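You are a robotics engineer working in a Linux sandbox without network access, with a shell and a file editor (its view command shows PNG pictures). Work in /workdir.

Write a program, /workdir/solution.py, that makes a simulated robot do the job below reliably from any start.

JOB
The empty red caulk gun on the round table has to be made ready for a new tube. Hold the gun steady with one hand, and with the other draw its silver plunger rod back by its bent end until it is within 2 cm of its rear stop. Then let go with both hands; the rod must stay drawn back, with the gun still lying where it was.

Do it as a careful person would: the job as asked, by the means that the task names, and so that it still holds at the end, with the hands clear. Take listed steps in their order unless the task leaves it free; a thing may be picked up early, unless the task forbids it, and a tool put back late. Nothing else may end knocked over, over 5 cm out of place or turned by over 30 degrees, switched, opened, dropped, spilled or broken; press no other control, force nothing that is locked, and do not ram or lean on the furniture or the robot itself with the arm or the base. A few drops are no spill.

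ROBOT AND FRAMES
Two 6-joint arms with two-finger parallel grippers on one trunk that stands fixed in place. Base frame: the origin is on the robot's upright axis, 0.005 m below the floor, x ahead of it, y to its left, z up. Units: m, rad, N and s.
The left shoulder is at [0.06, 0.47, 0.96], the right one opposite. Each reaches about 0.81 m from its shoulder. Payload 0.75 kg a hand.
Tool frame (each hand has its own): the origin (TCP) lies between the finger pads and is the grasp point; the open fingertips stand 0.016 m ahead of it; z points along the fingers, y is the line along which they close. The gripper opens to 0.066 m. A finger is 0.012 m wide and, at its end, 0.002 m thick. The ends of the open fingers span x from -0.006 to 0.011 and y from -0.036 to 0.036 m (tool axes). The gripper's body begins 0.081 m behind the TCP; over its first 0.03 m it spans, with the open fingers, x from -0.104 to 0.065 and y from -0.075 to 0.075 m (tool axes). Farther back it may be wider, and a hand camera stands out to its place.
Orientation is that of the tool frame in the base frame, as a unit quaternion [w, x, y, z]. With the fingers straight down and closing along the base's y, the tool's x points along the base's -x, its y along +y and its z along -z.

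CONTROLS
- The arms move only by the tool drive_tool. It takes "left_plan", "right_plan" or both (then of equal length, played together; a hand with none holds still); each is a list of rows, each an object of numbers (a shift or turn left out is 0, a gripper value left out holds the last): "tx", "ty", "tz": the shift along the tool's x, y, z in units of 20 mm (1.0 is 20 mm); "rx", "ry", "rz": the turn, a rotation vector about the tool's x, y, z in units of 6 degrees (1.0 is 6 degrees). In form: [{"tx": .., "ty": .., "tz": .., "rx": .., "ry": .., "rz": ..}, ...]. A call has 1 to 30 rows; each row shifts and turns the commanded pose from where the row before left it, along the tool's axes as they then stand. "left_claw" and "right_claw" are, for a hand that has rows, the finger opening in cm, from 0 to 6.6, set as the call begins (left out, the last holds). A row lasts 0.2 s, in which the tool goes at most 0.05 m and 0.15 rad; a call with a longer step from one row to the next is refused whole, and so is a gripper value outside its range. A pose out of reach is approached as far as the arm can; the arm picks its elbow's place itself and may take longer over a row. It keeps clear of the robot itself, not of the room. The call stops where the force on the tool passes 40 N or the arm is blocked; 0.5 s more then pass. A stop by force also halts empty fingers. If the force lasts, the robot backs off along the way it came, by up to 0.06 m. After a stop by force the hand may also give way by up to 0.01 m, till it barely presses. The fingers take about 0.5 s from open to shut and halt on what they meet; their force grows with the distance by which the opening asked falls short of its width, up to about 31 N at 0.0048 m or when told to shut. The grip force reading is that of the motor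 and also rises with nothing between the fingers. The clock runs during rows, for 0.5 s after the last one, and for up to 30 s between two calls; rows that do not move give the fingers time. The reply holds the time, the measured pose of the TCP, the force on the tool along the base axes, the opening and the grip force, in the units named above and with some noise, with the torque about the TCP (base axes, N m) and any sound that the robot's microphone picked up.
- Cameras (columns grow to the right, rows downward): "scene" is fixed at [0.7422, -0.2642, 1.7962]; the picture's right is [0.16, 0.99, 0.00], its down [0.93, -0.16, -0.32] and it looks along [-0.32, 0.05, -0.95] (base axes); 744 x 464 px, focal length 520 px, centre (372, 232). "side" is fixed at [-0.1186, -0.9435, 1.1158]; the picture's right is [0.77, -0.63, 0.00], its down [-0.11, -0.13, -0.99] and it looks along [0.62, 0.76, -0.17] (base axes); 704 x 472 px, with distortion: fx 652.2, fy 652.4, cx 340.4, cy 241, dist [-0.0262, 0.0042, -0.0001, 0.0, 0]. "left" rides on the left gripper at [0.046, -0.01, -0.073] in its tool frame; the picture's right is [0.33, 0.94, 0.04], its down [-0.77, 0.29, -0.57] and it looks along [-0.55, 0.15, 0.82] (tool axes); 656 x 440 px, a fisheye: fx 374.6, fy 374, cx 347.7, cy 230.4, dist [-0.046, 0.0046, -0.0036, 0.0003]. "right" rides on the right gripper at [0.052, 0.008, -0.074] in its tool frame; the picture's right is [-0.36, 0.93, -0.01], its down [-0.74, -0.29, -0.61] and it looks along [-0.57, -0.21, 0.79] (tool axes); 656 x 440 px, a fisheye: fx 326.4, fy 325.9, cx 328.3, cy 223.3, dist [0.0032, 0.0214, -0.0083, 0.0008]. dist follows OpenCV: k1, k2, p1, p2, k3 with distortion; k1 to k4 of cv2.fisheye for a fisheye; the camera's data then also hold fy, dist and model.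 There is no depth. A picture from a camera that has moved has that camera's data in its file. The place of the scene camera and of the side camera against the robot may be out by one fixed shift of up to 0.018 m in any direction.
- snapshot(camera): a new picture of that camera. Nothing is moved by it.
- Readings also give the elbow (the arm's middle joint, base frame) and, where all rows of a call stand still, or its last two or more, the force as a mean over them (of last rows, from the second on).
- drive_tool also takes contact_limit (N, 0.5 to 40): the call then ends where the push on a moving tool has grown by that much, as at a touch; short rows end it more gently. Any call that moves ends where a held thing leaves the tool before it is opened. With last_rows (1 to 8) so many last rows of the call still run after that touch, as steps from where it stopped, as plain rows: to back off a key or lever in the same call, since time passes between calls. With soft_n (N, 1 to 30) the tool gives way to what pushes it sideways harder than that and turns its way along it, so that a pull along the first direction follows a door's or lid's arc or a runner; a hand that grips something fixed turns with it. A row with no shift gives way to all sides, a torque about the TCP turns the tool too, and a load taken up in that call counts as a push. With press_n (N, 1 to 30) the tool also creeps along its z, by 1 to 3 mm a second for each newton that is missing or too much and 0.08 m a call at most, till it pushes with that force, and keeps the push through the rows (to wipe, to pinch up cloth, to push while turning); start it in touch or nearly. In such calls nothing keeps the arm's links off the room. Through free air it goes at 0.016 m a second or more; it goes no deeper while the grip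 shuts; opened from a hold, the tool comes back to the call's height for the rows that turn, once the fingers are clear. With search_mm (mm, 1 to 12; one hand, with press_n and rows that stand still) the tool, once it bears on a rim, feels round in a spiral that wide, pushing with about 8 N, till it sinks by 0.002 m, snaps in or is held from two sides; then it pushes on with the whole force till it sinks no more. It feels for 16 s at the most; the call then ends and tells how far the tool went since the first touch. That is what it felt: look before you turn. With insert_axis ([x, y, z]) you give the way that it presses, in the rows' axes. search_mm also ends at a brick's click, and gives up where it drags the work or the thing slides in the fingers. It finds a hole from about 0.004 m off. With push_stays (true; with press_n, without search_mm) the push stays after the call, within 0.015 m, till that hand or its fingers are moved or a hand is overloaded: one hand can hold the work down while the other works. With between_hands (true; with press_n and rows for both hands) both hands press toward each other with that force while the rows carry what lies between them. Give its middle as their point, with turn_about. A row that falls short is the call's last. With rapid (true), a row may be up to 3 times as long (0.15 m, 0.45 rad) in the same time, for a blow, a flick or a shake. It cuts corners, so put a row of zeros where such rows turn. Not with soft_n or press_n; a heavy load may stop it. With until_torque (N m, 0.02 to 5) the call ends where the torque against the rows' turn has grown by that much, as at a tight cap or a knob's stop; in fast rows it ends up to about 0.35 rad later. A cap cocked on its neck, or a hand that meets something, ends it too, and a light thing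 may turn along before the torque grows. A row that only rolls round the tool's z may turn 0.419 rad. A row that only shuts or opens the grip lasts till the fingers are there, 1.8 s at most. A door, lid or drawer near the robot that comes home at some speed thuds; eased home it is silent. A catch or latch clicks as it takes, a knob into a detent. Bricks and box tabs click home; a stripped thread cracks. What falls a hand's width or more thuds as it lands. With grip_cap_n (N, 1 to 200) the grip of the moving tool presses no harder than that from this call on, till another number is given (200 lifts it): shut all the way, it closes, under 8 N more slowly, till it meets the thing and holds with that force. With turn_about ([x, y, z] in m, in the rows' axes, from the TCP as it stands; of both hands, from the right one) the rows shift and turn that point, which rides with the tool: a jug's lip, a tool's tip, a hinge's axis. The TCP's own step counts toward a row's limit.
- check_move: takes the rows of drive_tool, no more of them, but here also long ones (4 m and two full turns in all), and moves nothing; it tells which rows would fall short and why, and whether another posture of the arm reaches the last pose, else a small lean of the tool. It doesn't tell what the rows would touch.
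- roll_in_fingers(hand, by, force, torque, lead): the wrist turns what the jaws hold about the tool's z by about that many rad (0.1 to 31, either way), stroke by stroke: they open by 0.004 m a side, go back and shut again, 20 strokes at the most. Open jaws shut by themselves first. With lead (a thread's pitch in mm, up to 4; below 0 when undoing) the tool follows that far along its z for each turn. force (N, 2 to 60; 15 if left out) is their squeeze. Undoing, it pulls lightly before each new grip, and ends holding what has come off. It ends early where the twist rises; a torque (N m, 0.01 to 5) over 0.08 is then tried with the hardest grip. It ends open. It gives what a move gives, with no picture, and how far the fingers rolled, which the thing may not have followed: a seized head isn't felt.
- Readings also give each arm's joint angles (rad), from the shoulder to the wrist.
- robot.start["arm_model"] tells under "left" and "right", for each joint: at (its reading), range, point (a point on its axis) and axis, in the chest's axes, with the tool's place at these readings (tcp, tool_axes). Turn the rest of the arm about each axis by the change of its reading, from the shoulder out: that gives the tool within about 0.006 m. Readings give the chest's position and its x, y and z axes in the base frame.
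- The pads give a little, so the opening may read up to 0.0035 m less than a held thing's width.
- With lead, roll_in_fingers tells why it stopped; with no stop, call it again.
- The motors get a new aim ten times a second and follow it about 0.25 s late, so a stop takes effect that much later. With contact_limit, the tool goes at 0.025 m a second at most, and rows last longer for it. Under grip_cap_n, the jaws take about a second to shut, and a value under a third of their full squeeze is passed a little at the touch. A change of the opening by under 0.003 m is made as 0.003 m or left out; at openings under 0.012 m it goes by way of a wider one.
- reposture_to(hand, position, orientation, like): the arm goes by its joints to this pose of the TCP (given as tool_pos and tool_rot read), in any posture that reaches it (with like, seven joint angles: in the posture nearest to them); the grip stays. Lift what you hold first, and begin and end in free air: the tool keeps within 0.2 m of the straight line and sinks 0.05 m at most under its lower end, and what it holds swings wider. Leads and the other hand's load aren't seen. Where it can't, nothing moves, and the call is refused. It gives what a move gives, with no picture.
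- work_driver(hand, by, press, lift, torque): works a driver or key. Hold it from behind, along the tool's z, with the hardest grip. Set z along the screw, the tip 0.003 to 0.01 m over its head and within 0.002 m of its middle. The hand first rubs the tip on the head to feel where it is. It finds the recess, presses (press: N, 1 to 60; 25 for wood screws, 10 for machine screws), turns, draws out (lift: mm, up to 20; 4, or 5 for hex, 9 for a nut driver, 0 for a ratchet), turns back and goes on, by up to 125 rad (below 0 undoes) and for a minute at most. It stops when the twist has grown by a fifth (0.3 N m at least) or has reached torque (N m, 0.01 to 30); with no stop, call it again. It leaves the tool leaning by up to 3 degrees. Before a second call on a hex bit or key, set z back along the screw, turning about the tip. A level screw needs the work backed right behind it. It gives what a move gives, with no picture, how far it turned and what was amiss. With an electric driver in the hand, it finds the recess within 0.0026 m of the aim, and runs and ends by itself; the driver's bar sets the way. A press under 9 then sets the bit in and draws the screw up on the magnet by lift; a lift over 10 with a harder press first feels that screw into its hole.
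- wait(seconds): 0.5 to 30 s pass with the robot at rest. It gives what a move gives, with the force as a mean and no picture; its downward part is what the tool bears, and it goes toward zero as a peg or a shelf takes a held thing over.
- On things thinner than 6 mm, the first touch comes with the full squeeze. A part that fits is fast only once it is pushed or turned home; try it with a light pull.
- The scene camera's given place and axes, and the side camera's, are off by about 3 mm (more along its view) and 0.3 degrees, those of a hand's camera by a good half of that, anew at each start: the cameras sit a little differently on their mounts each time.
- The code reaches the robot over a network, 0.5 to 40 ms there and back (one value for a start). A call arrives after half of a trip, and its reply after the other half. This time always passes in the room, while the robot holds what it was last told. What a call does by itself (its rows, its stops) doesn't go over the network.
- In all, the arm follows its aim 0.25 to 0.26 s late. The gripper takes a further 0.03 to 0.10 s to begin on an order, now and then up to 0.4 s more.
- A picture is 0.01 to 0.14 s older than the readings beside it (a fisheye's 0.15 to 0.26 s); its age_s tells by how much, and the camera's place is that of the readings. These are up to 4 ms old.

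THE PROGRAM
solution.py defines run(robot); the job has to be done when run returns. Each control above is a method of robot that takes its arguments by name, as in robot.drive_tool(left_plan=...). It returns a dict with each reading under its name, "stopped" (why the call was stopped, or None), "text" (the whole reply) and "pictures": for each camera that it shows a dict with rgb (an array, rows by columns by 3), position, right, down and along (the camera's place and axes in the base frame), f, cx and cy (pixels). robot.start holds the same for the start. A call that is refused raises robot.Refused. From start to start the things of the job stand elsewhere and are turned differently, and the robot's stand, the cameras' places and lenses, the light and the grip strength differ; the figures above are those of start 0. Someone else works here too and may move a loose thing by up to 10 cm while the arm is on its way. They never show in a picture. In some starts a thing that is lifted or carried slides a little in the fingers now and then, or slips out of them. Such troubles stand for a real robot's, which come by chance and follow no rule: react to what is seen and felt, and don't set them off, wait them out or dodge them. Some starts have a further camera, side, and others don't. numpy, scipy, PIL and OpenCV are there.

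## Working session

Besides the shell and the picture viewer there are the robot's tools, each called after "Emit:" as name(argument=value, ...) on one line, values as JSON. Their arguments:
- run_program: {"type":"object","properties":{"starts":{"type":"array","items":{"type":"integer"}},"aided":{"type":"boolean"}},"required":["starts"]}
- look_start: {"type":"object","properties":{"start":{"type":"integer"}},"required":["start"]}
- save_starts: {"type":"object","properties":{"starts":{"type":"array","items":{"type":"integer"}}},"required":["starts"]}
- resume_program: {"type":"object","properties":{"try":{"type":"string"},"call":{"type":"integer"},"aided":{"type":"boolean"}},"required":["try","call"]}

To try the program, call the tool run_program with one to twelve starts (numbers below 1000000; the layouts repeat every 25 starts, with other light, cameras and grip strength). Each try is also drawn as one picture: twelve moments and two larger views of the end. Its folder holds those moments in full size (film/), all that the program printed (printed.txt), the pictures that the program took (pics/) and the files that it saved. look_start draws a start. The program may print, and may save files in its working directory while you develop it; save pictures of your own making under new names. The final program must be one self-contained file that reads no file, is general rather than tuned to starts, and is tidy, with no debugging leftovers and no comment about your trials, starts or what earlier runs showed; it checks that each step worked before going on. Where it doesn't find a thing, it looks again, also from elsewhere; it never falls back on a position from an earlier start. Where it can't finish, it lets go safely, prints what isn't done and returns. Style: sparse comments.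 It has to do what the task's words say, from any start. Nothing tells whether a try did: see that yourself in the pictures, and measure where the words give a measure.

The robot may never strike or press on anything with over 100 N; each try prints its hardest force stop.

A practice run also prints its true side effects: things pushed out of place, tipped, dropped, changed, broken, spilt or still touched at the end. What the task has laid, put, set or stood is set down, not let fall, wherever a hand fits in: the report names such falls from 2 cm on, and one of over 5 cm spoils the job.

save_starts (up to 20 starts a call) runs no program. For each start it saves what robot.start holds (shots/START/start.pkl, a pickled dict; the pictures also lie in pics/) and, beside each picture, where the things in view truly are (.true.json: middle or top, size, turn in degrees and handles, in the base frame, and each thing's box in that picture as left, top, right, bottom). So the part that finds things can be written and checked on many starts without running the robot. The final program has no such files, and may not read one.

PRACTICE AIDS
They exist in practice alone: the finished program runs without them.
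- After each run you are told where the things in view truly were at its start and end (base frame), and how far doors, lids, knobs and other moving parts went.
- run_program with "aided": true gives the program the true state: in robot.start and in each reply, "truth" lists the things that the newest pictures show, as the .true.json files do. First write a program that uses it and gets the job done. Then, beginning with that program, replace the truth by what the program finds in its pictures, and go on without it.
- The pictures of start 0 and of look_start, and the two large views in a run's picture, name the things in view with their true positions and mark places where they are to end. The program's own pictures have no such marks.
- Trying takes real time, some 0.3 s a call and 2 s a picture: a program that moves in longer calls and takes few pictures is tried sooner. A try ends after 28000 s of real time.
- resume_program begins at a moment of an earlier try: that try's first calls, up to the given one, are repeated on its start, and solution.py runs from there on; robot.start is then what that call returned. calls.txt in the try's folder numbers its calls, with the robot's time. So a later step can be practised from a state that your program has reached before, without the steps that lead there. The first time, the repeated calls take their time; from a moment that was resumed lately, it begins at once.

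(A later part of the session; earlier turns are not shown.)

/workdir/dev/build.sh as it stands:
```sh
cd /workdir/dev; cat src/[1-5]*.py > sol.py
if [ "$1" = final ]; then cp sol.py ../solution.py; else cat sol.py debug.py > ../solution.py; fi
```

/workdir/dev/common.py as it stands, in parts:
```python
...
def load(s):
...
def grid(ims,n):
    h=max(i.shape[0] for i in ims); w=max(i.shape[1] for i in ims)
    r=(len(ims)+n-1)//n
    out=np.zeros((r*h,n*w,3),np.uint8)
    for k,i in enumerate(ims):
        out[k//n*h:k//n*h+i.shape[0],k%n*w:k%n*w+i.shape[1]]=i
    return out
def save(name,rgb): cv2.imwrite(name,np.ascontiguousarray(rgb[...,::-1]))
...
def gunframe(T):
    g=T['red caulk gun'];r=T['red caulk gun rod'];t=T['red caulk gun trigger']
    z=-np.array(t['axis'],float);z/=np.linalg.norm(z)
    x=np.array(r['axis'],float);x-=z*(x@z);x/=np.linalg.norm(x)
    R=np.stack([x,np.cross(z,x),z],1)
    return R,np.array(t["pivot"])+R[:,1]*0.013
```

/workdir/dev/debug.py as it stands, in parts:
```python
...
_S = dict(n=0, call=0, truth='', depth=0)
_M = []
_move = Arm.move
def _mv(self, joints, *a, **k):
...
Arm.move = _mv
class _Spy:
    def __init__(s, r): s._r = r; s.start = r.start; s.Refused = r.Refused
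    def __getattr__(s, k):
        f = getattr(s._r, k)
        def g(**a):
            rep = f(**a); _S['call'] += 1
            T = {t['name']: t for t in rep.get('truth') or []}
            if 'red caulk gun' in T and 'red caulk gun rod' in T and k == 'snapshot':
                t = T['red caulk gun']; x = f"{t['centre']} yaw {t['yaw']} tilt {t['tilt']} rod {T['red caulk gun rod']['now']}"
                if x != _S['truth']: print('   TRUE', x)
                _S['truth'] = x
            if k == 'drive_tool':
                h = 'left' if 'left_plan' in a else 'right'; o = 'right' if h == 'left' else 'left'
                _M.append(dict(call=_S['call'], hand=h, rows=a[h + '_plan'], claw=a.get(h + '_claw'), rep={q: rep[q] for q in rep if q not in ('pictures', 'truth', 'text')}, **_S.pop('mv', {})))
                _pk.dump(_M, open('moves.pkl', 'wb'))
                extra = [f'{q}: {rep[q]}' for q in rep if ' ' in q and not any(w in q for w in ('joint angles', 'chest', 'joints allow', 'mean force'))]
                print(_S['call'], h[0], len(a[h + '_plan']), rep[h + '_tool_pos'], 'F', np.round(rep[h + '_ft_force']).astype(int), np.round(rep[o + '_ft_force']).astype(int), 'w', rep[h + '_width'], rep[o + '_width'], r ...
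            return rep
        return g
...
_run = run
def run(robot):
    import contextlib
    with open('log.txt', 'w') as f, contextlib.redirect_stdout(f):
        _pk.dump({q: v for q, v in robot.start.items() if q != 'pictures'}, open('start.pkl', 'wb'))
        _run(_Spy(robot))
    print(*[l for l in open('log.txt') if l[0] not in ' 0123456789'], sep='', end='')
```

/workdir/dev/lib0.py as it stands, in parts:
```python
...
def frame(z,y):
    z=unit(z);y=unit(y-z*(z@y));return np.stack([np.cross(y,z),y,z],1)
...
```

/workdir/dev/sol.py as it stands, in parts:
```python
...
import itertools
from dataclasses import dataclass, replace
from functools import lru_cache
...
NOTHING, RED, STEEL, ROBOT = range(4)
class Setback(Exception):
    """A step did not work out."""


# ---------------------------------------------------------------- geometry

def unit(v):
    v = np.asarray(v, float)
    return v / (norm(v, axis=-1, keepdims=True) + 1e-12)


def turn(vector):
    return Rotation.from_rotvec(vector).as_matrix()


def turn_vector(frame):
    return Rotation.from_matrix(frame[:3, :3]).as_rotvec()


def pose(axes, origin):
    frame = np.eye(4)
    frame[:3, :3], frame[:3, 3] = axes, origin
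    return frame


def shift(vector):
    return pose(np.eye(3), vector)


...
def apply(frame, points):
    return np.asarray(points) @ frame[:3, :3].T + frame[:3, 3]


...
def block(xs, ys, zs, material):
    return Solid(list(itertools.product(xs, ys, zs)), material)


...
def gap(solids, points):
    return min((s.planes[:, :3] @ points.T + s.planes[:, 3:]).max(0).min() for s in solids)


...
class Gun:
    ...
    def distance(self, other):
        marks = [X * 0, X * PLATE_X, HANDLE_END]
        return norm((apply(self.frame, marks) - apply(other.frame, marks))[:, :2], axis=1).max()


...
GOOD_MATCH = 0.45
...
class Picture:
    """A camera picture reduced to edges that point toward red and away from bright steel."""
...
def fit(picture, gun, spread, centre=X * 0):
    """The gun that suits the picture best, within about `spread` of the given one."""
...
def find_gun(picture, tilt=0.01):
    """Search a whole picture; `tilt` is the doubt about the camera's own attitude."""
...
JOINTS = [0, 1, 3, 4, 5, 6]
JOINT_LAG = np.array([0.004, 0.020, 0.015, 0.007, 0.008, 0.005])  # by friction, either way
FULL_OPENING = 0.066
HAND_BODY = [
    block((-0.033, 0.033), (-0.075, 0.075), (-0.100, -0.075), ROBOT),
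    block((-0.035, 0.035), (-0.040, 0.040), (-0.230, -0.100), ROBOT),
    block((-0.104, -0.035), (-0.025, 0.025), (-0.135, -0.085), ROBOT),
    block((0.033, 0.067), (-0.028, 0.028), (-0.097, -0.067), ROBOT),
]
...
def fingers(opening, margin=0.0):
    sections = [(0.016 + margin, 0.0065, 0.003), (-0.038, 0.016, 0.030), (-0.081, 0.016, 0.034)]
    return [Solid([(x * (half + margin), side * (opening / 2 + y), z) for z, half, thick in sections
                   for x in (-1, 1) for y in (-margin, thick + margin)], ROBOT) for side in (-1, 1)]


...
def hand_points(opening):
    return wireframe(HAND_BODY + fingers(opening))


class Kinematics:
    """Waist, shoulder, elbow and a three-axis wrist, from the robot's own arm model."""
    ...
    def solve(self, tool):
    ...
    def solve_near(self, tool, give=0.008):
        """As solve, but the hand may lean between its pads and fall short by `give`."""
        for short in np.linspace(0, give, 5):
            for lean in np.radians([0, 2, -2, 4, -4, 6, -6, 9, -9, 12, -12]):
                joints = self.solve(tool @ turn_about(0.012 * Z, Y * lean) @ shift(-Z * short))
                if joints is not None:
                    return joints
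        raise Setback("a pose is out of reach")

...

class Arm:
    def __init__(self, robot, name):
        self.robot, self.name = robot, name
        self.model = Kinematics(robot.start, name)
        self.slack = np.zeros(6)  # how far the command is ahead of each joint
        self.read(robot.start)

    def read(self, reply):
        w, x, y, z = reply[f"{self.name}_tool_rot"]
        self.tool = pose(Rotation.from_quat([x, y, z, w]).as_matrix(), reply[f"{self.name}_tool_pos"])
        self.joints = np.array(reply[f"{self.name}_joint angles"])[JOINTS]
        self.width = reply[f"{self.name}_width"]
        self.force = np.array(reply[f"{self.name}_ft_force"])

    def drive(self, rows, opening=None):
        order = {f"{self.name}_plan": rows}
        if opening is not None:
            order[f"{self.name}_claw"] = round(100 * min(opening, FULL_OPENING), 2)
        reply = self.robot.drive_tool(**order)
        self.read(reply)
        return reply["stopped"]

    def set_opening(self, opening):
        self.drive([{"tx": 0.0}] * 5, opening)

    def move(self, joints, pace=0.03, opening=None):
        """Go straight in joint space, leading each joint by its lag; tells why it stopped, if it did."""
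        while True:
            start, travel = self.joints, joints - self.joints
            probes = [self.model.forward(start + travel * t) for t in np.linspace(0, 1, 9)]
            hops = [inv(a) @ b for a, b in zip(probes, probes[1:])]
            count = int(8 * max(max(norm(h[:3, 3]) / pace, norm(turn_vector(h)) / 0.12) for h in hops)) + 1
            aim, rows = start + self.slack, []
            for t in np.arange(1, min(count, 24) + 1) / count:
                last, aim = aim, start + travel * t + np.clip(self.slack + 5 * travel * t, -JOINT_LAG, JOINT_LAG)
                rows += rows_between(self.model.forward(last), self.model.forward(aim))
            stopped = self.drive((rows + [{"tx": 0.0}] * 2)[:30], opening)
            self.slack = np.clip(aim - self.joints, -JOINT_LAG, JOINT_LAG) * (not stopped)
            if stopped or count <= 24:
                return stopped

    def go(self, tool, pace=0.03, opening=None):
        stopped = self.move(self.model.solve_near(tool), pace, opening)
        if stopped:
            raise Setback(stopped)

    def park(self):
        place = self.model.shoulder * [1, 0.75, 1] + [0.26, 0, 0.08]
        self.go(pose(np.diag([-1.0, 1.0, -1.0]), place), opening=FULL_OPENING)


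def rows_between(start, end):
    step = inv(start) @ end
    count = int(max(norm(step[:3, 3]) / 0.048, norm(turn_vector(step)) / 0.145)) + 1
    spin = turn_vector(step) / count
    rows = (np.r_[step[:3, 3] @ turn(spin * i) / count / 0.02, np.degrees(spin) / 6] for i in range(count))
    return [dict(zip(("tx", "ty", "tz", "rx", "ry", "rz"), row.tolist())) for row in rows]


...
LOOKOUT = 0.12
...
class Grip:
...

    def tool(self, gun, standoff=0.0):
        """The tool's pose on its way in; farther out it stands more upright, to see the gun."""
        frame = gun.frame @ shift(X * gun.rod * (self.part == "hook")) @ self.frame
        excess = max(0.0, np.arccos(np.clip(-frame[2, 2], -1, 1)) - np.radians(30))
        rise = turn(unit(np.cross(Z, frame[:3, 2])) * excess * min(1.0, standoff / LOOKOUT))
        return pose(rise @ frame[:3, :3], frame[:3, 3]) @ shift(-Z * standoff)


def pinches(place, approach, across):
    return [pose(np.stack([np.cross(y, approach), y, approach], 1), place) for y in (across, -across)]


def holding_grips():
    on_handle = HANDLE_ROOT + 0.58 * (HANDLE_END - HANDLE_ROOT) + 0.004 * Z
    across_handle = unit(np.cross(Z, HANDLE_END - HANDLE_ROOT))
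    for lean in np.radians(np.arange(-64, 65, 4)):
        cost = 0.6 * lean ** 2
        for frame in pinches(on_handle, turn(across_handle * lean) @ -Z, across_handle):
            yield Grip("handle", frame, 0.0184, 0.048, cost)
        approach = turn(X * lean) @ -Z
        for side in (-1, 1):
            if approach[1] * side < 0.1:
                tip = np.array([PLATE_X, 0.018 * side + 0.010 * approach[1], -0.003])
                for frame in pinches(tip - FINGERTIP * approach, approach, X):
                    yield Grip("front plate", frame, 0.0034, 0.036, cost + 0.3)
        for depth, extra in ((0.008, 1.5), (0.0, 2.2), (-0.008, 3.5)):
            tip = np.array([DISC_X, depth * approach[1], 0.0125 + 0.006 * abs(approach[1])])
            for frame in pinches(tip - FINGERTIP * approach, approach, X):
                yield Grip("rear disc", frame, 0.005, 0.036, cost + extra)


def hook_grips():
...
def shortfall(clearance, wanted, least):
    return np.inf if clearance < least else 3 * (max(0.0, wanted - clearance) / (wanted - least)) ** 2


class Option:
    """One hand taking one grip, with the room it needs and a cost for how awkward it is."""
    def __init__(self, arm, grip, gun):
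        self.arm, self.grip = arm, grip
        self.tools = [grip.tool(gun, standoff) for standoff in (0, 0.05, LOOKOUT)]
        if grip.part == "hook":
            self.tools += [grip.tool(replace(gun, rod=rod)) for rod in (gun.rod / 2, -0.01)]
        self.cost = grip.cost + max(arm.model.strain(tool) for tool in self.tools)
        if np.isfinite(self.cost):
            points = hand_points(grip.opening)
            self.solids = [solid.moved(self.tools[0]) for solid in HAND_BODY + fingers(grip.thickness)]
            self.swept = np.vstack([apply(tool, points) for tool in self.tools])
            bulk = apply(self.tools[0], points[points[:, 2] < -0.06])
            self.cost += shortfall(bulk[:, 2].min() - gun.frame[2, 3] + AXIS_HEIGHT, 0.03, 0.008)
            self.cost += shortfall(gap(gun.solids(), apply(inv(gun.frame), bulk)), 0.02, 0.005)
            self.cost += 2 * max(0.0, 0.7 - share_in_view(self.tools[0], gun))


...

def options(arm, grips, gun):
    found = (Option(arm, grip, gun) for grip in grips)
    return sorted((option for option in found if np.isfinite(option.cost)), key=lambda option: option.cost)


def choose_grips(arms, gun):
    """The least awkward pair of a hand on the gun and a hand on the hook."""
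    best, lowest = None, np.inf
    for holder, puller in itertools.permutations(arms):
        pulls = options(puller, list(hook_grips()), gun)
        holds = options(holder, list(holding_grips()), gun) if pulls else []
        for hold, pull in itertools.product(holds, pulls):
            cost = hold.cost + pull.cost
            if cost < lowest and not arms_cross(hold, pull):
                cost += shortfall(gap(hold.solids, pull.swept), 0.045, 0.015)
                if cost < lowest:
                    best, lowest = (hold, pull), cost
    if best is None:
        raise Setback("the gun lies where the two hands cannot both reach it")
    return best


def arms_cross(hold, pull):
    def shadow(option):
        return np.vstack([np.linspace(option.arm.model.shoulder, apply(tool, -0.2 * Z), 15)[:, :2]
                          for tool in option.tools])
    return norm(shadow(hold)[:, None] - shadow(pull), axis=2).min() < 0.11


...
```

```bash
cd /workdir/dev; python3 - <<'E'
import re
s=open('src/1_geometry.py').read()
s=s.replace('''    """A step did not work out."""
''','''    """A step did not work out."""


class OutOfReach(Setback):
    """A step needs a pose that the arm cannot take."""
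''')
open('src/1_geometry.py','w').write(s)

s=open('src/3_arms.py').read()
s=s.replace("[0.004, 0.020, 0.015, 0.007, 0.008, 0.005]","[0.003, 0.019, 0.010, 0.004, 0.005, 0.004]")
s=s.replace('raise Setback("a pose is out of reach")','raise OutOfReach("a pose is out of reach")')
s=s.replace("FULL_OPENING = 0.066\n","FULL_OPENING = 0.066\nPAUSE = {\"tx\": 0.0}\nSHOULDER_PLATE = block((-0.2, 0.16), (-0.6, 0.6), (0.78, 0.835), ROBOT)\n")
a=s.index("class Arm:");b=s.index("def rows_between")
s=s[:a]+'''class Arm:
    def __init__(self, robot, name, readings):
        self.robot, self.name, self.readings = robot, name, readings
        self.model = Kinematics(robot.start, name)
        self.slack = np.zeros(6)  # how far the command is ahead of each joint

    @property
    def tool(self):
        w, x, y, z = self.readings[f"{self.name}_tool_rot"]
        return pose(Rotation.from_quat([x, y, z, w]).as_matrix(), self.readings[f"{self.name}_tool_pos"])

    @property
    def joints(self):
        return np.array(self.readings[f"{self.name}_joint angles"])[JOINTS]

    @property
    def width(self):
        return self.readings[f"{self.name}_width"]

    def drive(self, rows, opening=None):
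        order = {f"{self.name}_plan": rows}
        if opening is not None:
            order[f"{self.name}_claw"] = round(100 * opening, 2)
        try:
            reply = self.robot.drive_tool(**order)
        except self.robot.Refused as refusal:
            raise Setback(f"a move was refused: {refusal}") from refusal
        self.readings.update(reply)
        if "out of reach" in reply["text"]:
            raise OutOfReach(f"the {self.name} arm fell short")
        if reply["stopped"]:
            raise Setback(f"the {self.name} arm was stopped: {reply['stopped']}")

    def set_opening(self, opening):
        self.drive([PAUSE] * 5, opening)

    def go(self, tool, pace=0.03, opening=None):
        """Go straight in joint space, `pace` metres a row, leading each joint by its lag."""
        goal = self.model.solve_near(tool)
        probes = [self.model.forward(joints) for joints in np.linspace(self.joints, goal, 9)]
        hops = [inv(a) @ b for a, b in zip(probes, probes[1:])]
        count = int(8 * max(max(norm(h[:3, 3]) / pace, norm(turn_vector(h)) / 0.12) for h in hops)) + 1
        for leg in np.array_split(np.linspace(self.joints, goal, count + 1)[1:], count // 24 + 1):
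            start = self.joints
            aims = [start + self.slack, *leg + np.clip(self.slack + 8 * (leg - start), -JOINT_LAG, JOINT_LAG)]
            poses = [self.model.forward(aim) for aim in aims]
            self.slack = np.zeros(6)  # a stop resets the command
            self.drive([row for pair in zip(poses, poses[1:]) for row in rows_between(*pair)] + [PAUSE], opening)
            moved = self.joints - start
            self.slack = np.where(abs(moved) > 0.004, np.sign(moved), aims[-1] - self.joints)
            self.slack = self.slack.clip(-JOINT_LAG, JOINT_LAG)

    def miss(self, tool):
        """How far the pads are from where `go` would bring them, along the tool's axes."""
        goal = self.model.forward(self.model.solve_near(tool))
        return abs(apply(inv(goal) @ self.tool, 0.008 * Z) - 0.008 * Z)

    def park(self):
        place = self.model.shoulder * [1, 0.75, 1] + [0.26, 0, 0.08]
        if norm(place - self.tool[:3, 3]) > 0.03:
            self.go(pose(np.diag([-1.0, 1.0, -1.0]), place), opening=FULL_OPENING)


'''+s[b:]
open('src/3_arms.py','w').write(s)

s=open('src/4_grips.py').read()
a=s.index("    def tool(self, gun");b=s.index("def pinches")
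s=s[:a]+'''    def tool(self, gun, standoff=0.0):
        return backed_off(gun.frame @ shift(X * gun.rod * (self.part == "hook")) @ self.frame, standoff)


def backed_off(tool, standoff):
    """A pose on the way to or from a grip; farther out the hand stands more upright, to see the gun."""
    excess = max(0.0, np.arccos(np.clip(-tool[2, 2], -1, 1)) - np.radians(30))
    rise = turn(unit(np.cross(Z, tool[:3, 2])) * excess * standoff / LOOKOUT)
    return pose(rise @ tool[:3, :3], tool[:3, 3]) @ shift(-Z * standoff)


'''+s[b:]
s=s.replace("0.018 * side + 0.010 * approach[1], -0.003]","0.018 * side + 0.010 * approach[1], 0.001]")
s=s.replace("for rod in (gun.rod / 2, -0.01)]","for rod in (gun.rod / 2, 0)]\n            self.tools.append(backed_off(self.tools[-1], 0.05))")
s=s.replace("""            self.cost += 2 * max""","""            self.cost += shortfall(gap([SHOULDER_PLATE], self.swept), 0.055, 0.025)
            self.cost += 2 * max""")
a=s.index("def choose_grips");b=s.index("def arms_cross")
s=s[:a]+'''def choose_grips(arms, gun):
    """The least awkward pair of a hand on the gun and a hand on the hook, with its cost."""
    lowest, best = np.inf, None
    for holder, puller in itertools.permutations(arms):
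        pulls = options([puller], hook_grips(), gun)
        holds = options([holder], holding_grips(), gun) if pulls else []
        for hold, pull in itertools.product(holds, pulls):
            cost = hold.cost + pull.cost
            if cost < lowest and not arms_cross(hold, pull):
                cost += shortfall(gap(hold.solids, pull.swept), 0.045, 0.015)
                if cost < lowest:
                    lowest, best = cost, (hold, pull)
    return lowest, best


'''+s[b:]
s=s.replace('''def options(arm, grips, gun):
    found = (Option(arm, grip, gun) for grip in grips)''','''def options(arms, grips, gun):
    found = (Option(arm, grip, gun) for grip in grips for arm in arms)''')
open('src/4_grips.py','w').write(s)
E
cat > src/5_job.py <<'E'
# ---------------------------------------------------------------- the job

ROD_AIM = 0.006
ROD_DONE = 0.0145
ROUNDS = 6
WIDE = [0.012] * 3 + [0.05] * 3 + [0.002]
NARROW = [0.006] * 3 + [0.025] * 3 + [0.001]


class Job:
    def __init__(self, robot):
        self.robot = robot
        readings = dict(robot.start)
        self.arms = [Arm(robot, name, readings) for name in ("left", "right")]
        self.engaged = []  # the hands that are at the gun, in the order they came
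        self.home = None  # where the gun lay before it was slid into reach

    def picture(self, name):
        screens = []
        for arm in self.arms:
            parts = fingers(arm.width, 0.004) + ([] if arm.name == name else HAND_BODY)
            screens += [part.moved(arm.tool) for part in parts]
        return Picture(self.robot.snapshot(camera=name)["pictures"][name], screens)

    def survey(self):
        gun = find_gun(self.picture("scene"))
        if gun is None:
            raise Setback("the gun was not found")
        return gun

    def sight(self, arm, gun, spread=NARROW):
        """The gun as this hand sees it, which takes up the error of the arm's readings."""
        seen = fit(self.picture(arm.name), gun, spread, apply(inv(gun.frame), arm.tool[:3, 3]))
        if seen.match < GOOD_MATCH:
            raise Setback(f"the {arm.name} hand does not see the gun where it was")
        return seen

    def take(self, option, gun):
        """Steer a hand onto its grip by its own camera and close it; returns the gun as that hand saw it."""
        arm, grip = option.arm, option.grip
        arm.go(shift(0.06 * Z) @ grip.tool(gun, LOOKOUT), opening=FULL_OPENING)
        self.engaged.append(option)
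        arm.go(grip.tool(gun, LOOKOUT), 0.015)
        gun = self.sight(arm, gun, WIDE)
        for standoff, tolerance in ((0.07, 0.012), (0.035, 0.005), (0.0, 0.004)):
            for _ in range(3):
                arm.go(grip.tool(gun, standoff), 0.010, grip.opening if standoff < 0.05 else None)
                gun = self.sight(arm, gun)
                miss = arm.miss(grip.tool(gun, standoff)).max()
                if miss < tolerance:
                    break
            if miss > 2 * tolerance:
                raise Setback(f"the {arm.name} hand does not get to the {grip.part}")
        arm.set_opening(0)
        self.check_grips()
        return gun

    def check_grips(self):
        for option in self.engaged:
            if not -0.0022 < option.arm.width - option.grip.thickness < 0.005:
                raise Setback(f"the {option.arm.name} hand has no proper hold of the {option.grip.part}")

    def draw_rod(self, gun):
        pair = choose_grips(self.arms, gun)[1]
        if pair is None:
            raise OutOfReach("the two hands cannot both reach the gun")
        hold, pull = pair
        held = self.sight(hold.arm, self.take(hold, gun))
        gun = fit(self.picture("scene"), gun, NARROW, 0.1 * X)
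        if gun.match < GOOD_MATCH:
            gun = held
        rod = self.take(pull, gun).rod
        start, forward = pull.arm.tool, unit(gun.frame[:3, 0] * [1, 1, 0])
        for left in np.linspace(rod, ROD_AIM, int(rod / 0.032) + 2)[1:]:
            pull.arm.go(shift(forward * (left - rod)) @ start, 0.005)
            self.check_grips()
            if self.sight(hold.arm, replace(held, rod=left)).distance(held) > 0.02:
                raise Setback("the gun moves along with the rod")

    def slide(self, gun, way):
        """Shift the gun on the table with one hand."""
        choices = options(self.arms, holding_grips(), gun)
        if not choices:
            raise Setback("neither hand can reach the gun")
        self.take(choices[0], gun)
        choices[0].arm.go(shift(way * [1, 1, 0]) @ choices[0].arm.tool, 0.004)

    def slide_into_reach(self, gun):
        for length in (0.02, 0.04):
            ways = length * np.array([Y, -Y, X, -X])
            costs = [choose_grips(self.arms, Gun(shift(way) @ gun.frame, gun.rod))[0] for way in ways]
            if np.isfinite(min(costs)):
                self.home = self.home or gun
                return self.slide(gun, ways[np.argmin(costs)])
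        raise Setback("the gun lies too far from one of the hands")

    def let_go(self):
        """Open the hands, the last to come first, back them off and park them."""
        while self.engaged:
            option = self.engaged.pop()
            arm = option.arm
            with suppress(Setback):
                arm.set_opening(max(option.grip.opening, min(arm.width, FULL_OPENING)))
            with suppress(Setback):
                arm.go(backed_off(arm.tool, 0.05), 0.008)
            with suppress(Setback):
                arm.go(shift(0.10 * Z) @ arm.tool)
            with suppress(Setback):
                arm.park()
        for arm in self.arms:
            with suppress(Setback):
                arm.park()

    def work(self):
        trouble = None
        for _ in range(ROUNDS):
            self.let_go()
            try:
                gun = self.survey()
                if gun.rod > ROD_DONE and isinstance(trouble, OutOfReach):
                    self.slide_into_reach(gun)
                elif gun.rod > ROD_DONE:
                    self.draw_rod(gun)
                elif self.home and gun.distance(self.home) > 0.01:
                    self.slide(gun, apply(self.home.frame, 0.05 * X) - apply(gun.frame, 0.05 * X))
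                    self.home = None
                else:
                    print("done", gun.rod)
                    return
                trouble = None
            except Setback as setback:
                trouble = setback
        self.let_go()
        print("Not done:", trouble)


def run(robot):
    Job(robot).work()
E
sed -i 's/^from dataclasses/from contextlib import suppress\nfrom dataclasses/' src/1_geometry.py
python3 - <<'E'
s=open('/workdir/dev/debug.py').read()
a=s.index("_move = Arm.move");b=s.index("class _Spy")
s=s[:a]+'''_go = Arm.go
def _mv(self, tool, *a, **k):
    _S['mv'] = dict(target=self.model.solve_near(tool), start=self.joints, slack=self.slack)
    return _go(self, tool, *a, **k)
Arm.go = _mv
_miss = Arm.miss
def _ms(self, tool):
    goal = self.model.forward(self.model.solve_near(tool)); d = inv(goal) @ self.tool
    print('   miss', ((apply(d, 0.008 * Z) - 0.008 * Z) * 1e3).round(1), np.degrees(turn_vector(d)).round(1), '' if np.allclose(goal, tool, atol=2e-3) else 'GAVE %s %s' % (((inv(tool) @ goal)[:3, 3] * 1e3).round(), np.degrees(turn_vector(inv(tool) @ goal)).round()))
    return _miss(self, tool)
Arm.miss = _ms
_cg = choose_grips
def choose_grips(arms, gun):
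    c, p = _cg(arms, gun)
    print('plan', f'{c:.1f}', *([p[0].arm.name, p[0].grip.part] if p else []))
    return c, p
'''+s[b:]
s=s.replace("        _run(_Spy(robot))","        try: _run(_Spy(robot))\n        finally: f.flush()")
open('/workdir/dev/debug.py','w').write(s)
E
sh build.sh
cat > t5.py <<'E'
from common import *
from sol import *
import time,sys,types
np.set_printoptions(precision=2,suppress=True,linewidth=250)
def things(T):
    out={}
    for n,t in T.items():
        if 'caulk gun' in n or 'size' not in t: continue
        h=np.array(t['size'])/2
        out[n]=block((-h[0],h[0]),(-h[1],h[1]),(-h[2]-1e-3,h[2]),0).moved(pose(turn(Z*np.radians(t.get('yaw') or 0)),t['centre']))
    return out
def path(o,g):
    m=o.arm.model
    P=[pose(np.diag([-1.,1,-1]),m.shoulder*[1,.75,1]+[.26,0,.08]),shift(.06*Z)@o.tools[2]]
    try: Q=[m.forward(q) for q in np.linspace(*[m.solve_near(p) for p in P],12)]
    except Setback: print('no way in');Q=[]
    return np.vstack([apply(p,hand_points(0.066)) for p in Q]+[o.swept])
if __name__=='__main__':
  for s in eval(sys.argv[1]):
    st,T=load(s);g=Gun(pose(*gunframe(T)),.12);t=time.time()
    r=types.SimpleNamespace(start=st);arms=[Arm(r,h,st) for h in('left','right')]
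    c,pair=choose_grips(arms,g)
    if not pair: print(s,'none');continue
    h,p=pair;O=things(T)
    near=[min((round(gap([b],path(o,g)),3),n) for n,b in O.items()) for o in pair]
    print(s,f'{c:.1f}',h.arm.name[0],h.grip.part,f'{h.cost:.1f}',h.grip.frame[:3,2],h.arm.model.solve(h.tools[0])[[1,4]],'|',f'{p.cost:.1f}',p.grip.frame[:3,2],p.arm.model.solve(p.tools[-2])[[1,4]],f'gap {gap(h.solids,p.swept):.3f} slab {gap([SHOULDER_PLATE],p.swept):.3f}',*[f'{a:.3f} {n}' for a,n in near])
E
python3 t5.py 'range(25)'
```

```text
0 2.4 r handle 1.3 [ 0.17  0.72 -0.67] [0.99 0.28] | 0.4 [ 0.08 -0.51 -0.86] [0.6  0.88] gap 0.031 slab 0.163 0.161 rag box 0.022 rag box
1 1.9 r front plate 1.9 [ 0.    0.69 -0.72] [1.07 0.57] | 0.0 [ 0.  0. -1.] [0.59 0.78] gap 0.177 slab 0.063 0.132 rag box 0.113 rag boxTraceback (most recent call last):
  File "/workdir/dev/t5.py", line 25, in <module>
    near=[min((round(gap([b],path(o,g)),3),n) for n,b in O.items()) for o in pair]
          ~~~^^^^^^^^^^^^^^^^^^^^^^^^^^^^^^^^^^^^^^^^^^^^^^^^^^^^^^
ValueError: min() iterable argument is empty
```

```bash
cd /workdir/dev; sed -i "s/near=\[min((round(gap(\[b\],path(o,g)),3),n) for n,b in O.items())/near=[min([(round(gap([b],path(o,g)),3),n) for n,b in O.items()]+[(9,'')])/; s/O=things(T)/O=things({**(load(s+25)[1] if s<15 else {}),**T})/" t5.py; python3 t5.py 'range(25)'; python3 -c "
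from common import *
for s in (0,25,19):
  for n,t in load(s)[1].items():
    if n in('rag box','motor oil bottle','red caulk gun','rag bundle'):print(s,t)"
```

```text
0 2.4 r handle 1.3 [ 0.17  0.72 -0.67] [0.99 0.28] | 0.4 [ 0.08 -0.51 -0.86] [0.6  0.88] gap 0.031 slab 0.163 0.161 rag box 0.022 rag box
1 1.9 r front plate 1.9 [ 0.    0.69 -0.72] [1.07 0.57] | 0.0 [ 0.  0. -1.] [0.59 0.78] gap 0.177 slab 0.063 0.030 tape measure 0.113 rag box
2 2.5 r handle 0.5 [ 0.14  0.57 -0.81] [0.98 0.47] | 1.2 [ 0.32 -0.64 -0.7 ] [0.64 0.86] gap 0.030 slab 0.159 0.147 rag box 0.031 rag box
3 4.5 r handle 1.1 [ 0.1   0.4  -0.91] [0.84 0.21] | 2.0 [-0.26 -0.71 -0.66] [0.71 0.96] gap 0.025 slab 0.085 0.199 rag box 0.091 rag box
4 3.1 r handle 1.2 [ 0.12  0.52 -0.85] [0.91 0.26] | 1.0 [-0.1  -0.71 -0.7 ] [0.54 0.85] gap 0.028 slab 0.081 0.201 rag box 0.043 rag box
5 1.2 r front plate 1.1 [ 0.    0.53 -0.85] [0.97 0.55] | 0.1 [ 0.2   0.01 -0.98] [0.59 0.55] gap 0.194 slab 0.167 0.057 tape measure 0.098 rag box
6 1.0 r front plate 0.8 [ 0.    0.14 -0.99] [0.91 0.79] | 0.1 [ 0.2   0.01 -0.98] [0.64 0.56] gap 0.194 slab 0.061 0.039 tape measure 0.153 rag box
7 1.2 r front plate 1.1 [ 0.    0.41 -0.91] [1.   0.58] | 0.1 [ 0.15 -0.08 -0.98] [0.61 0.58] gap 0.190 slab 0.071 0.137 rag box 0.149 rag box
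8 4.6 r handle 1.4 [ 0.12  0.52 -0.85] [0.65 0.16] | 1.6 [-0.16 -0.58 -0.8 ] [0.75 0.87] gap 0.023 slab 0.085 0.183 rag box 0.073 rag box
9 8.9 l rear disc 5.1 [ 0.   -0.79 -0.62] [1.17 0.31] | 2.1 [-0.33  0.42 -0.85] [0.41 0.88] gap 0.022 slab 0.041 0.120 rag box 0.081 tape measure
10 2.7 l front plate 2.7 [ 0.   -0.74 -0.67] [1.14 0.39] | 0.0 [ 0.  0. -1.] [0.39 0.56] gap 0.177 slab 0.073 -0.051 rag box 0.135 tape measure
11 2.1 r front plate 1.7 [ 0.    0.64 -0.77] [1.04 0.52] | 0.5 [ 0.35 -0.07 -0.93] [0.65 0.45] gap 0.209 slab 0.165 0.016 tape measure 0.078 rag box
12 3.1 r front plate 2.8 [ 0.    0.74 -0.67] [1.15 0.72] | 0.3 [ 0.19 -0.34 -0.92] [0.63 0.5 ] gap 0.194 slab 0.077 0.007 tape measure 0.106 rag box
13 1.5 r front plate 1.4 [ 0.    0.59 -0.81] [1.01 0.49] | 0.1 [ 0.2   0.01 -0.98] [0.6  0.53] gap 0.194 slab 0.146 0.012 tape measure 0.309 tape measure
14 8.4 l rear disc 7.4 [ 0.   -0.83 -0.56] [1.19 0.17] | 0.7 [ 0.11  0.51 -0.85] [0.39 0.65] gap 0.035 slab 0.049 0.130 rag box 0.071 tape measure
15 2.4 r handle 0.6 [ 0.14  0.57 -0.81] [0.92 0.37] | 0.9 [-0.04 -0.65 -0.76] [0.68 0.98] gap 0.028 slab 0.141 0.178 rag box 0.045 rag box
16 1.1 r front plate 1.1 [ 0.    0.41 -0.91] [0.98 0.6 ] | 0.1 [ 0.1  -0.18 -0.98] [0.56 0.61] gap 0.185 slab 0.057 0.041 tape measure 0.145 rag box
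17 4.0 r handle 1.9 [ 0.12  0.52 -0.85] [0.67 0.19] | 1.1 [-0.04 -0.65 -0.76] [0.74 0.68] gap 0.028 slab 0.072 0.162 rag box 0.098 rag box
18 2.0 r handle 0.7 [ 0.16  0.68 -0.72] [0.93 0.4 ] | 0.6 [ 0.02 -0.58 -0.81] [0.63 0.98] gap 0.030 slab 0.141 0.148 rag box -0.007 rag box
19 3.6 l front plate 0.7 [ 0.   -0.28 -0.96] [0.83 1.11] | 3.0 [-0.21 -0.65 -0.73] [1.14 0.43] gap 0.143 slab 0.296 0.133 rag box -0.016 motor oil bottle
20 1.6 r front plate 1.6 [ 0.    0.59 -0.81] [1.04 0.57] | 0.0 [ 0.15 -0.08 -0.98] [0.56 0.61] gap 0.190 slab 0.144 0.174 rag box 0.067 rag box
21 0.7 l front plate 0.7 [ 0.   -0.28 -0.96] [0.93 0.88] | 0.0 [ 0.  0. -1.] [0.59 0.79] gap 0.177 slab 0.207 0.035 trash bag roll 0.248 trash bag roll
22 2.9 l front plate 2.5 [ 0.   -0.69 -0.72] [1.12 0.4 ] | 0.4 [-0.19  0.34 -0.92] [0.41 0.77] gap 0.139 slab 0.054 -0.036 rag box 0.083 tape measure
23 1.1 l front plate 0.7 [ 0.   -0.28 -0.96] [0.88 1.05] | 0.5 [ 0.  0. -1.] [0.83 1.03] gap 0.177 slab 0.303 0.129 rag box -0.006 tape measure
24 0.9 r front plate 0.9 [ 0.    0.34 -0.94] [0.9  0.73] | 0.0 [ 0.05  0.09 -0.99] [0.59 0.67] gap 0.181 slab 0.162 0.153 rag box 0.059 rag box
0 {'name': 'red caulk gun', 'centre': [0.59, -0.004, 0.764], 'size': [0.304, 0.147, 0.06], 'yaw': -39.0, 'tilt': 0, 'foot_top_z': [0.734, 0.794], 'box': [458, 228, 542, 394]}
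0 {'name': 'rag bundle', 'centre': [0.687, 0.258, 0.818], 'corners': [[0.723, 0.305, 0.775], [0.639, 0.282, 0.861], [0.65, 0.215, 0.859], [0.734, 0.233, 0.772]], 'top_z': 0.903, 'box': [609, 295, 683, 363]}
0 {'name': 'rag box', 'centre': [0.706, 0.213, 0.801], 'size': [0.235, 0.134, 0.134], 'yaw': -81.0, 'tilt': 0, 'foot_top_z': [0.734, 0.868], 'box': [536, 284, 713, 401]}
25 {'name': 'red caulk gun', 'centre': [0.59, -0.004, 0.764], 'size': [0.304, 0.147, 0.06], 'yaw': -39.0, 'tilt': 0, 'foot_top_z': [0.734, 0.794], 'box': [337, 246, 492, 412]}
25 {'name': 'rag bundle', 'centre': [0.687, 0.258, 0.818], 'corners': [[0.723, 0.305, 0.775], [0.639, 0.283, 0.861], [0.65, 0.216, 0.859], [0.734, 0.233, 0.772]], 'top_z': 0.903, 'box': [502, 169, 565, 236]}
19 {'name': 'red caulk gun', 'centre': [0.564, 0.011, 0.767], 'size': [0.304, 0.147, 0.06], 'yaw': 130.0, 'tilt': 0, 'foot_top_z': [0.737, 0.797], 'box': [252, 178, 338, 409]}
19 {'name': 'rag bundle', 'centre': [0.672, 0.239, 0.82], 'corners': [[0.712, 0.283, 0.777], [0.626, 0.267, 0.863], [0.633, 0.199, 0.862], [0.717, 0.211, 0.775]], 'top_z': 0.905, 'box': [16, 262, 117, 345]}
19 {'name': 'rag box', 'centre': [0.688, 0.193, 0.804], 'size': [0.236, 0.134, 0.134], 'yaw': -85.0, 'tilt': 0, 'foot_top_z': [0.737, 0.871], 'box': [0, 175, 216, 382]}
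19 {'name': 'motor oil bottle', 'centre': [0.798, -0.266, 0.854], 'size': [0.109, 0.065, 0.234], 'yaw': -7.0, 'tilt': 0, 'foot_top_z': [0.737, 0.971], 'box': [304, 0, 371, 110]}
```

```bash
cd /workdir/dev; cat > t8.py <<'E'
from t5 import *
import sol
base=sol.Option
for s in eval(sys.argv[1]):
    st,T=load(s);g=Gun(pose(*gunframe(T)),.12);O=things({**(load(s+25)[1] if s<15 else {}),**T})
    class Op(base):
        def __init__(self,*a):
            base.__init__(self,*a)
            if np.isfinite(self.cost): self.cost+=3*(max(0,0.035-gap(O.values(),self.swept))/0.025)**2
    sol.Option=Op
    r=types.SimpleNamespace(start=st);arms=[Arm(r,h,st) for h in('left','right')]
    c,pair=choose_grips(arms,g);h,p=pair
    near=[min([(round(gap([b],path(o,g)),3),n) for n,b in O.items()]) for o in pair]
    print(s,f'{c:.1f}',h.arm.name[0],h.grip.part,f'{h.cost:.1f}',h.grip.frame[:3,2],h.arm.model.solve(h.tools[0])[[1,4]],'|',f'{p.cost:.1f}',p.grip.frame[:3,2],p.arm.model.solve(p.tools[-2])[[1,4]],f'gap {gap(h.solids,p.swept):.3f} slab {gap([SHOULDER_PLATE],p.swept):.3f}',*[f'{a:.3f} {n}' for a,n in near])
E
python3 t8.py '(0,10,11,12,13,18,19,22,23)'
python3 -c "
from common import *
save('/tmp/a.jpg',grid([cv2.resize(load(s)[0]['pictures']['scene']['rgb'],(595,371)) for s in(10,35,18,19,22,23,12,37,9)],3))"
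```

```text
0 2.6 r handle 1.3 [ 0.17  0.72 -0.67] [0.99 0.28] | 0.3 [ 0.13 -0.43 -0.89] [0.55 0.75] gap 0.028 slab 0.155 0.161 rag box 0.036 rag box
10 4.4 l rear disc 3.2 [ 0.   -0.74 -0.67] [1.06 0.27] | 0.9 [ 0.29  0.51 -0.81] [0.45 0.67] gap 0.035 slab 0.083 0.120 rag box 0.084 tape measure
11 2.6 r handle 0.2 [ 0.11  0.46 -0.88] [0.83 0.51] | 1.0 [ 0.51 -0.4  -0.76] [0.7  0.62] gap 0.024 slab 0.189 0.126 rag box 0.062 rag box
12 4.2 r handle 0.5 [ 0.1   0.4  -0.91] [0.65 0.36] | 0.8 [ 0.27 -0.5  -0.82] [0.63 0.43] gap 0.016 slab 0.078 0.156 rag box 0.100 rag box
13 2.1 r handle 0.4 [ 0.14  0.57 -0.81] [0.87 0.43] | 1.0 [ 0.45 -0.49 -0.75] [0.69 0.75] gap 0.030 slab 0.174 0.211 tape measure 0.317 tape measure
18 2.5 r front plate 2.5 [ 0.    0.69 -0.72] [1.09 0.42] | 0.0 [ 0.  0. -1.] [0.49 0.67] gap 0.177 slab 0.107 0.031 tape measure 0.049 rag box
19 14.8 l front plate 0.7 [ 0.   -0.28 -0.96] [0.83 1.11] | 14.1 [-0.33 -0.58 -0.74] [1.15 0.48] gap 0.124 slab 0.277 0.133 rag box -0.007 motor oil bottle
22 5.9 l rear disc 4.3 [ 0.   -0.83 -0.56] [1.11 0.19] | 1.3 [ 0.16  0.58 -0.8 ] [0.44 0.73] gap 0.036 slab 0.043 0.128 trash bag roll 0.078 tape measure
23 8.5 l front plate 0.7 [ 0.   -0.28 -0.96] [0.88 1.05] | 7.8 [ 0.35 -0.07 -0.93] [0.86 1.07] gap 0.209 slab 0.306 0.129 rag box -0.004 tape measure
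```

View /tmp/a.jpg

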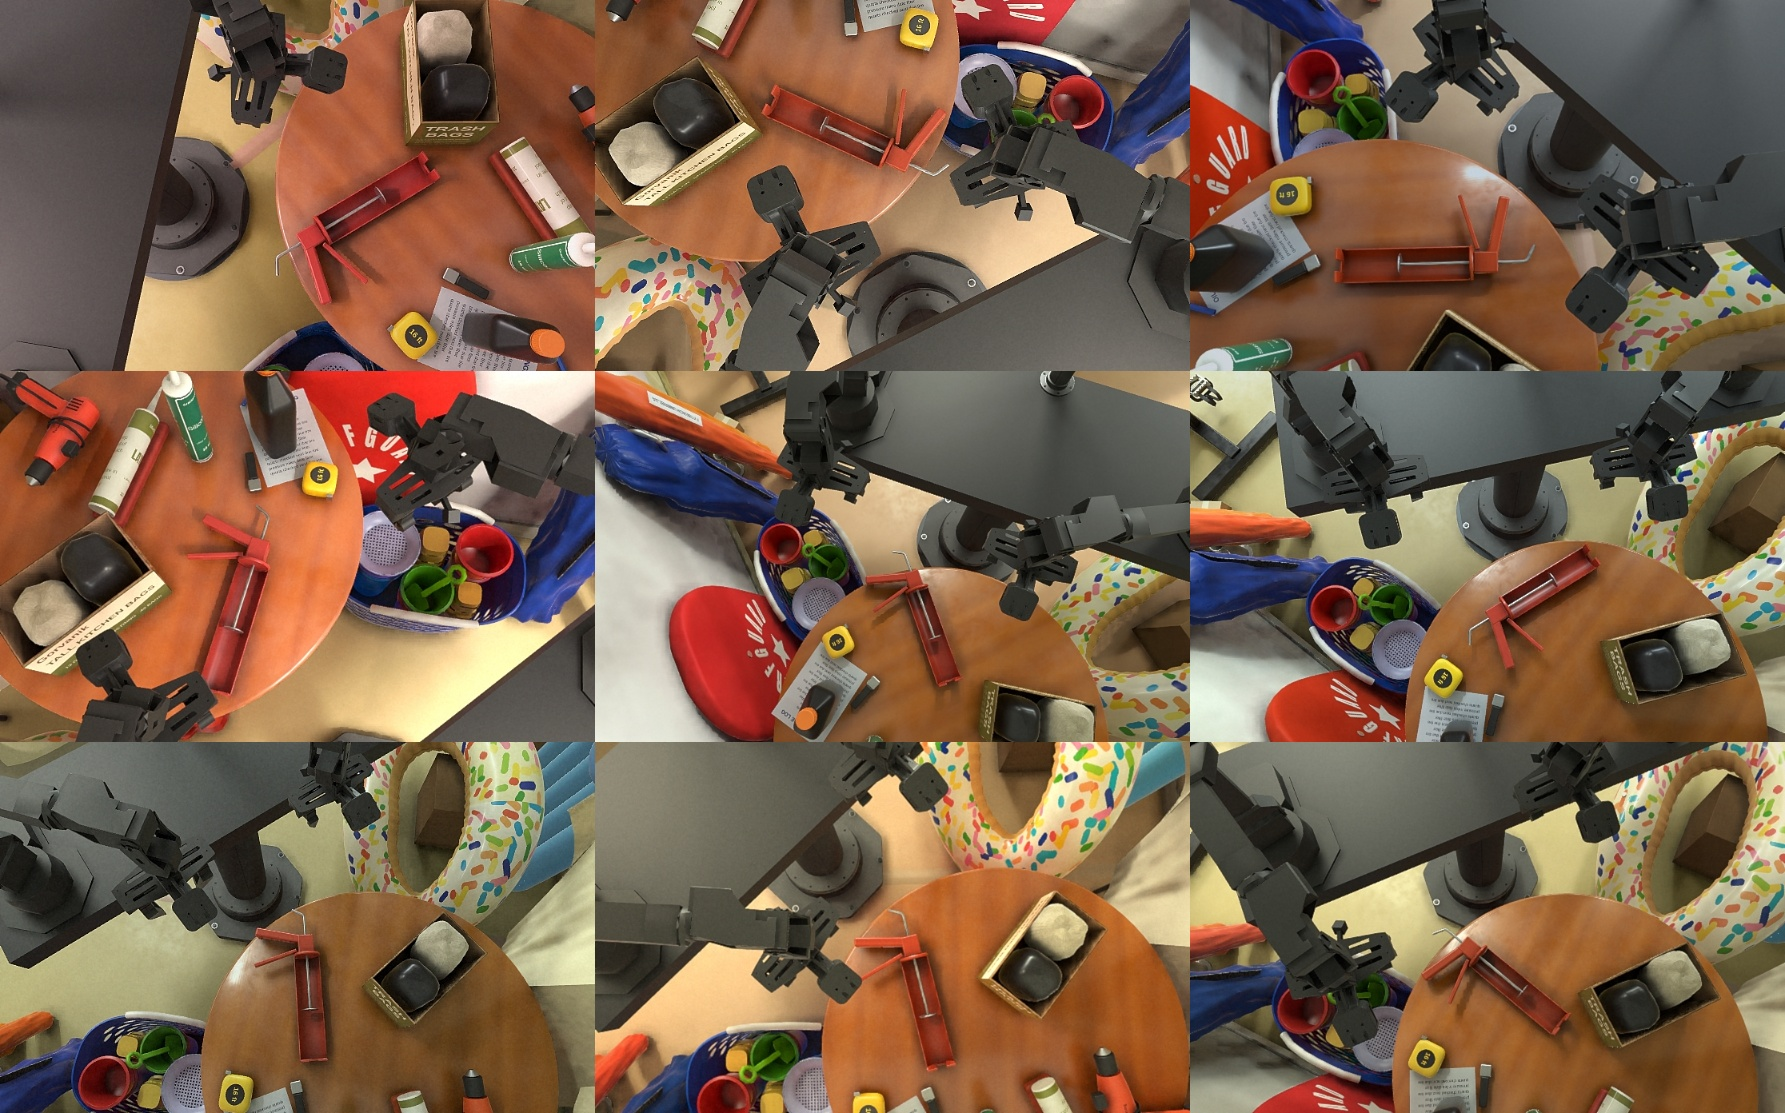

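```bash
cd /workdir/dev; ls ../runs/006_start19/ | grep jpg | tr '\n' ' '; python3 -c "
from common import *
ims=[cv2.imread(f'/workdir/runs/006_start19/fit{n:03d}.jpg')[...,::-1] for n in (3,46,45,55)]
save('/tmp/a.jpg',grid(ims,2))"
```

```text
fit003.jpg fit006.jpg fit008.jpg fit010.jpg fit012.jpg fit014.jpg fit016.jpg fit018.jpg fit020.jpg fit023.jpg fit025.jpg fit027.jpg fit029.jpg fit031.jpg fit033.jpg fit035.jpg fit039.jpg fit040.jpg fit041.jpg fit044.jpg fit045.jpg fit046.jpg fit055.jpg 
```

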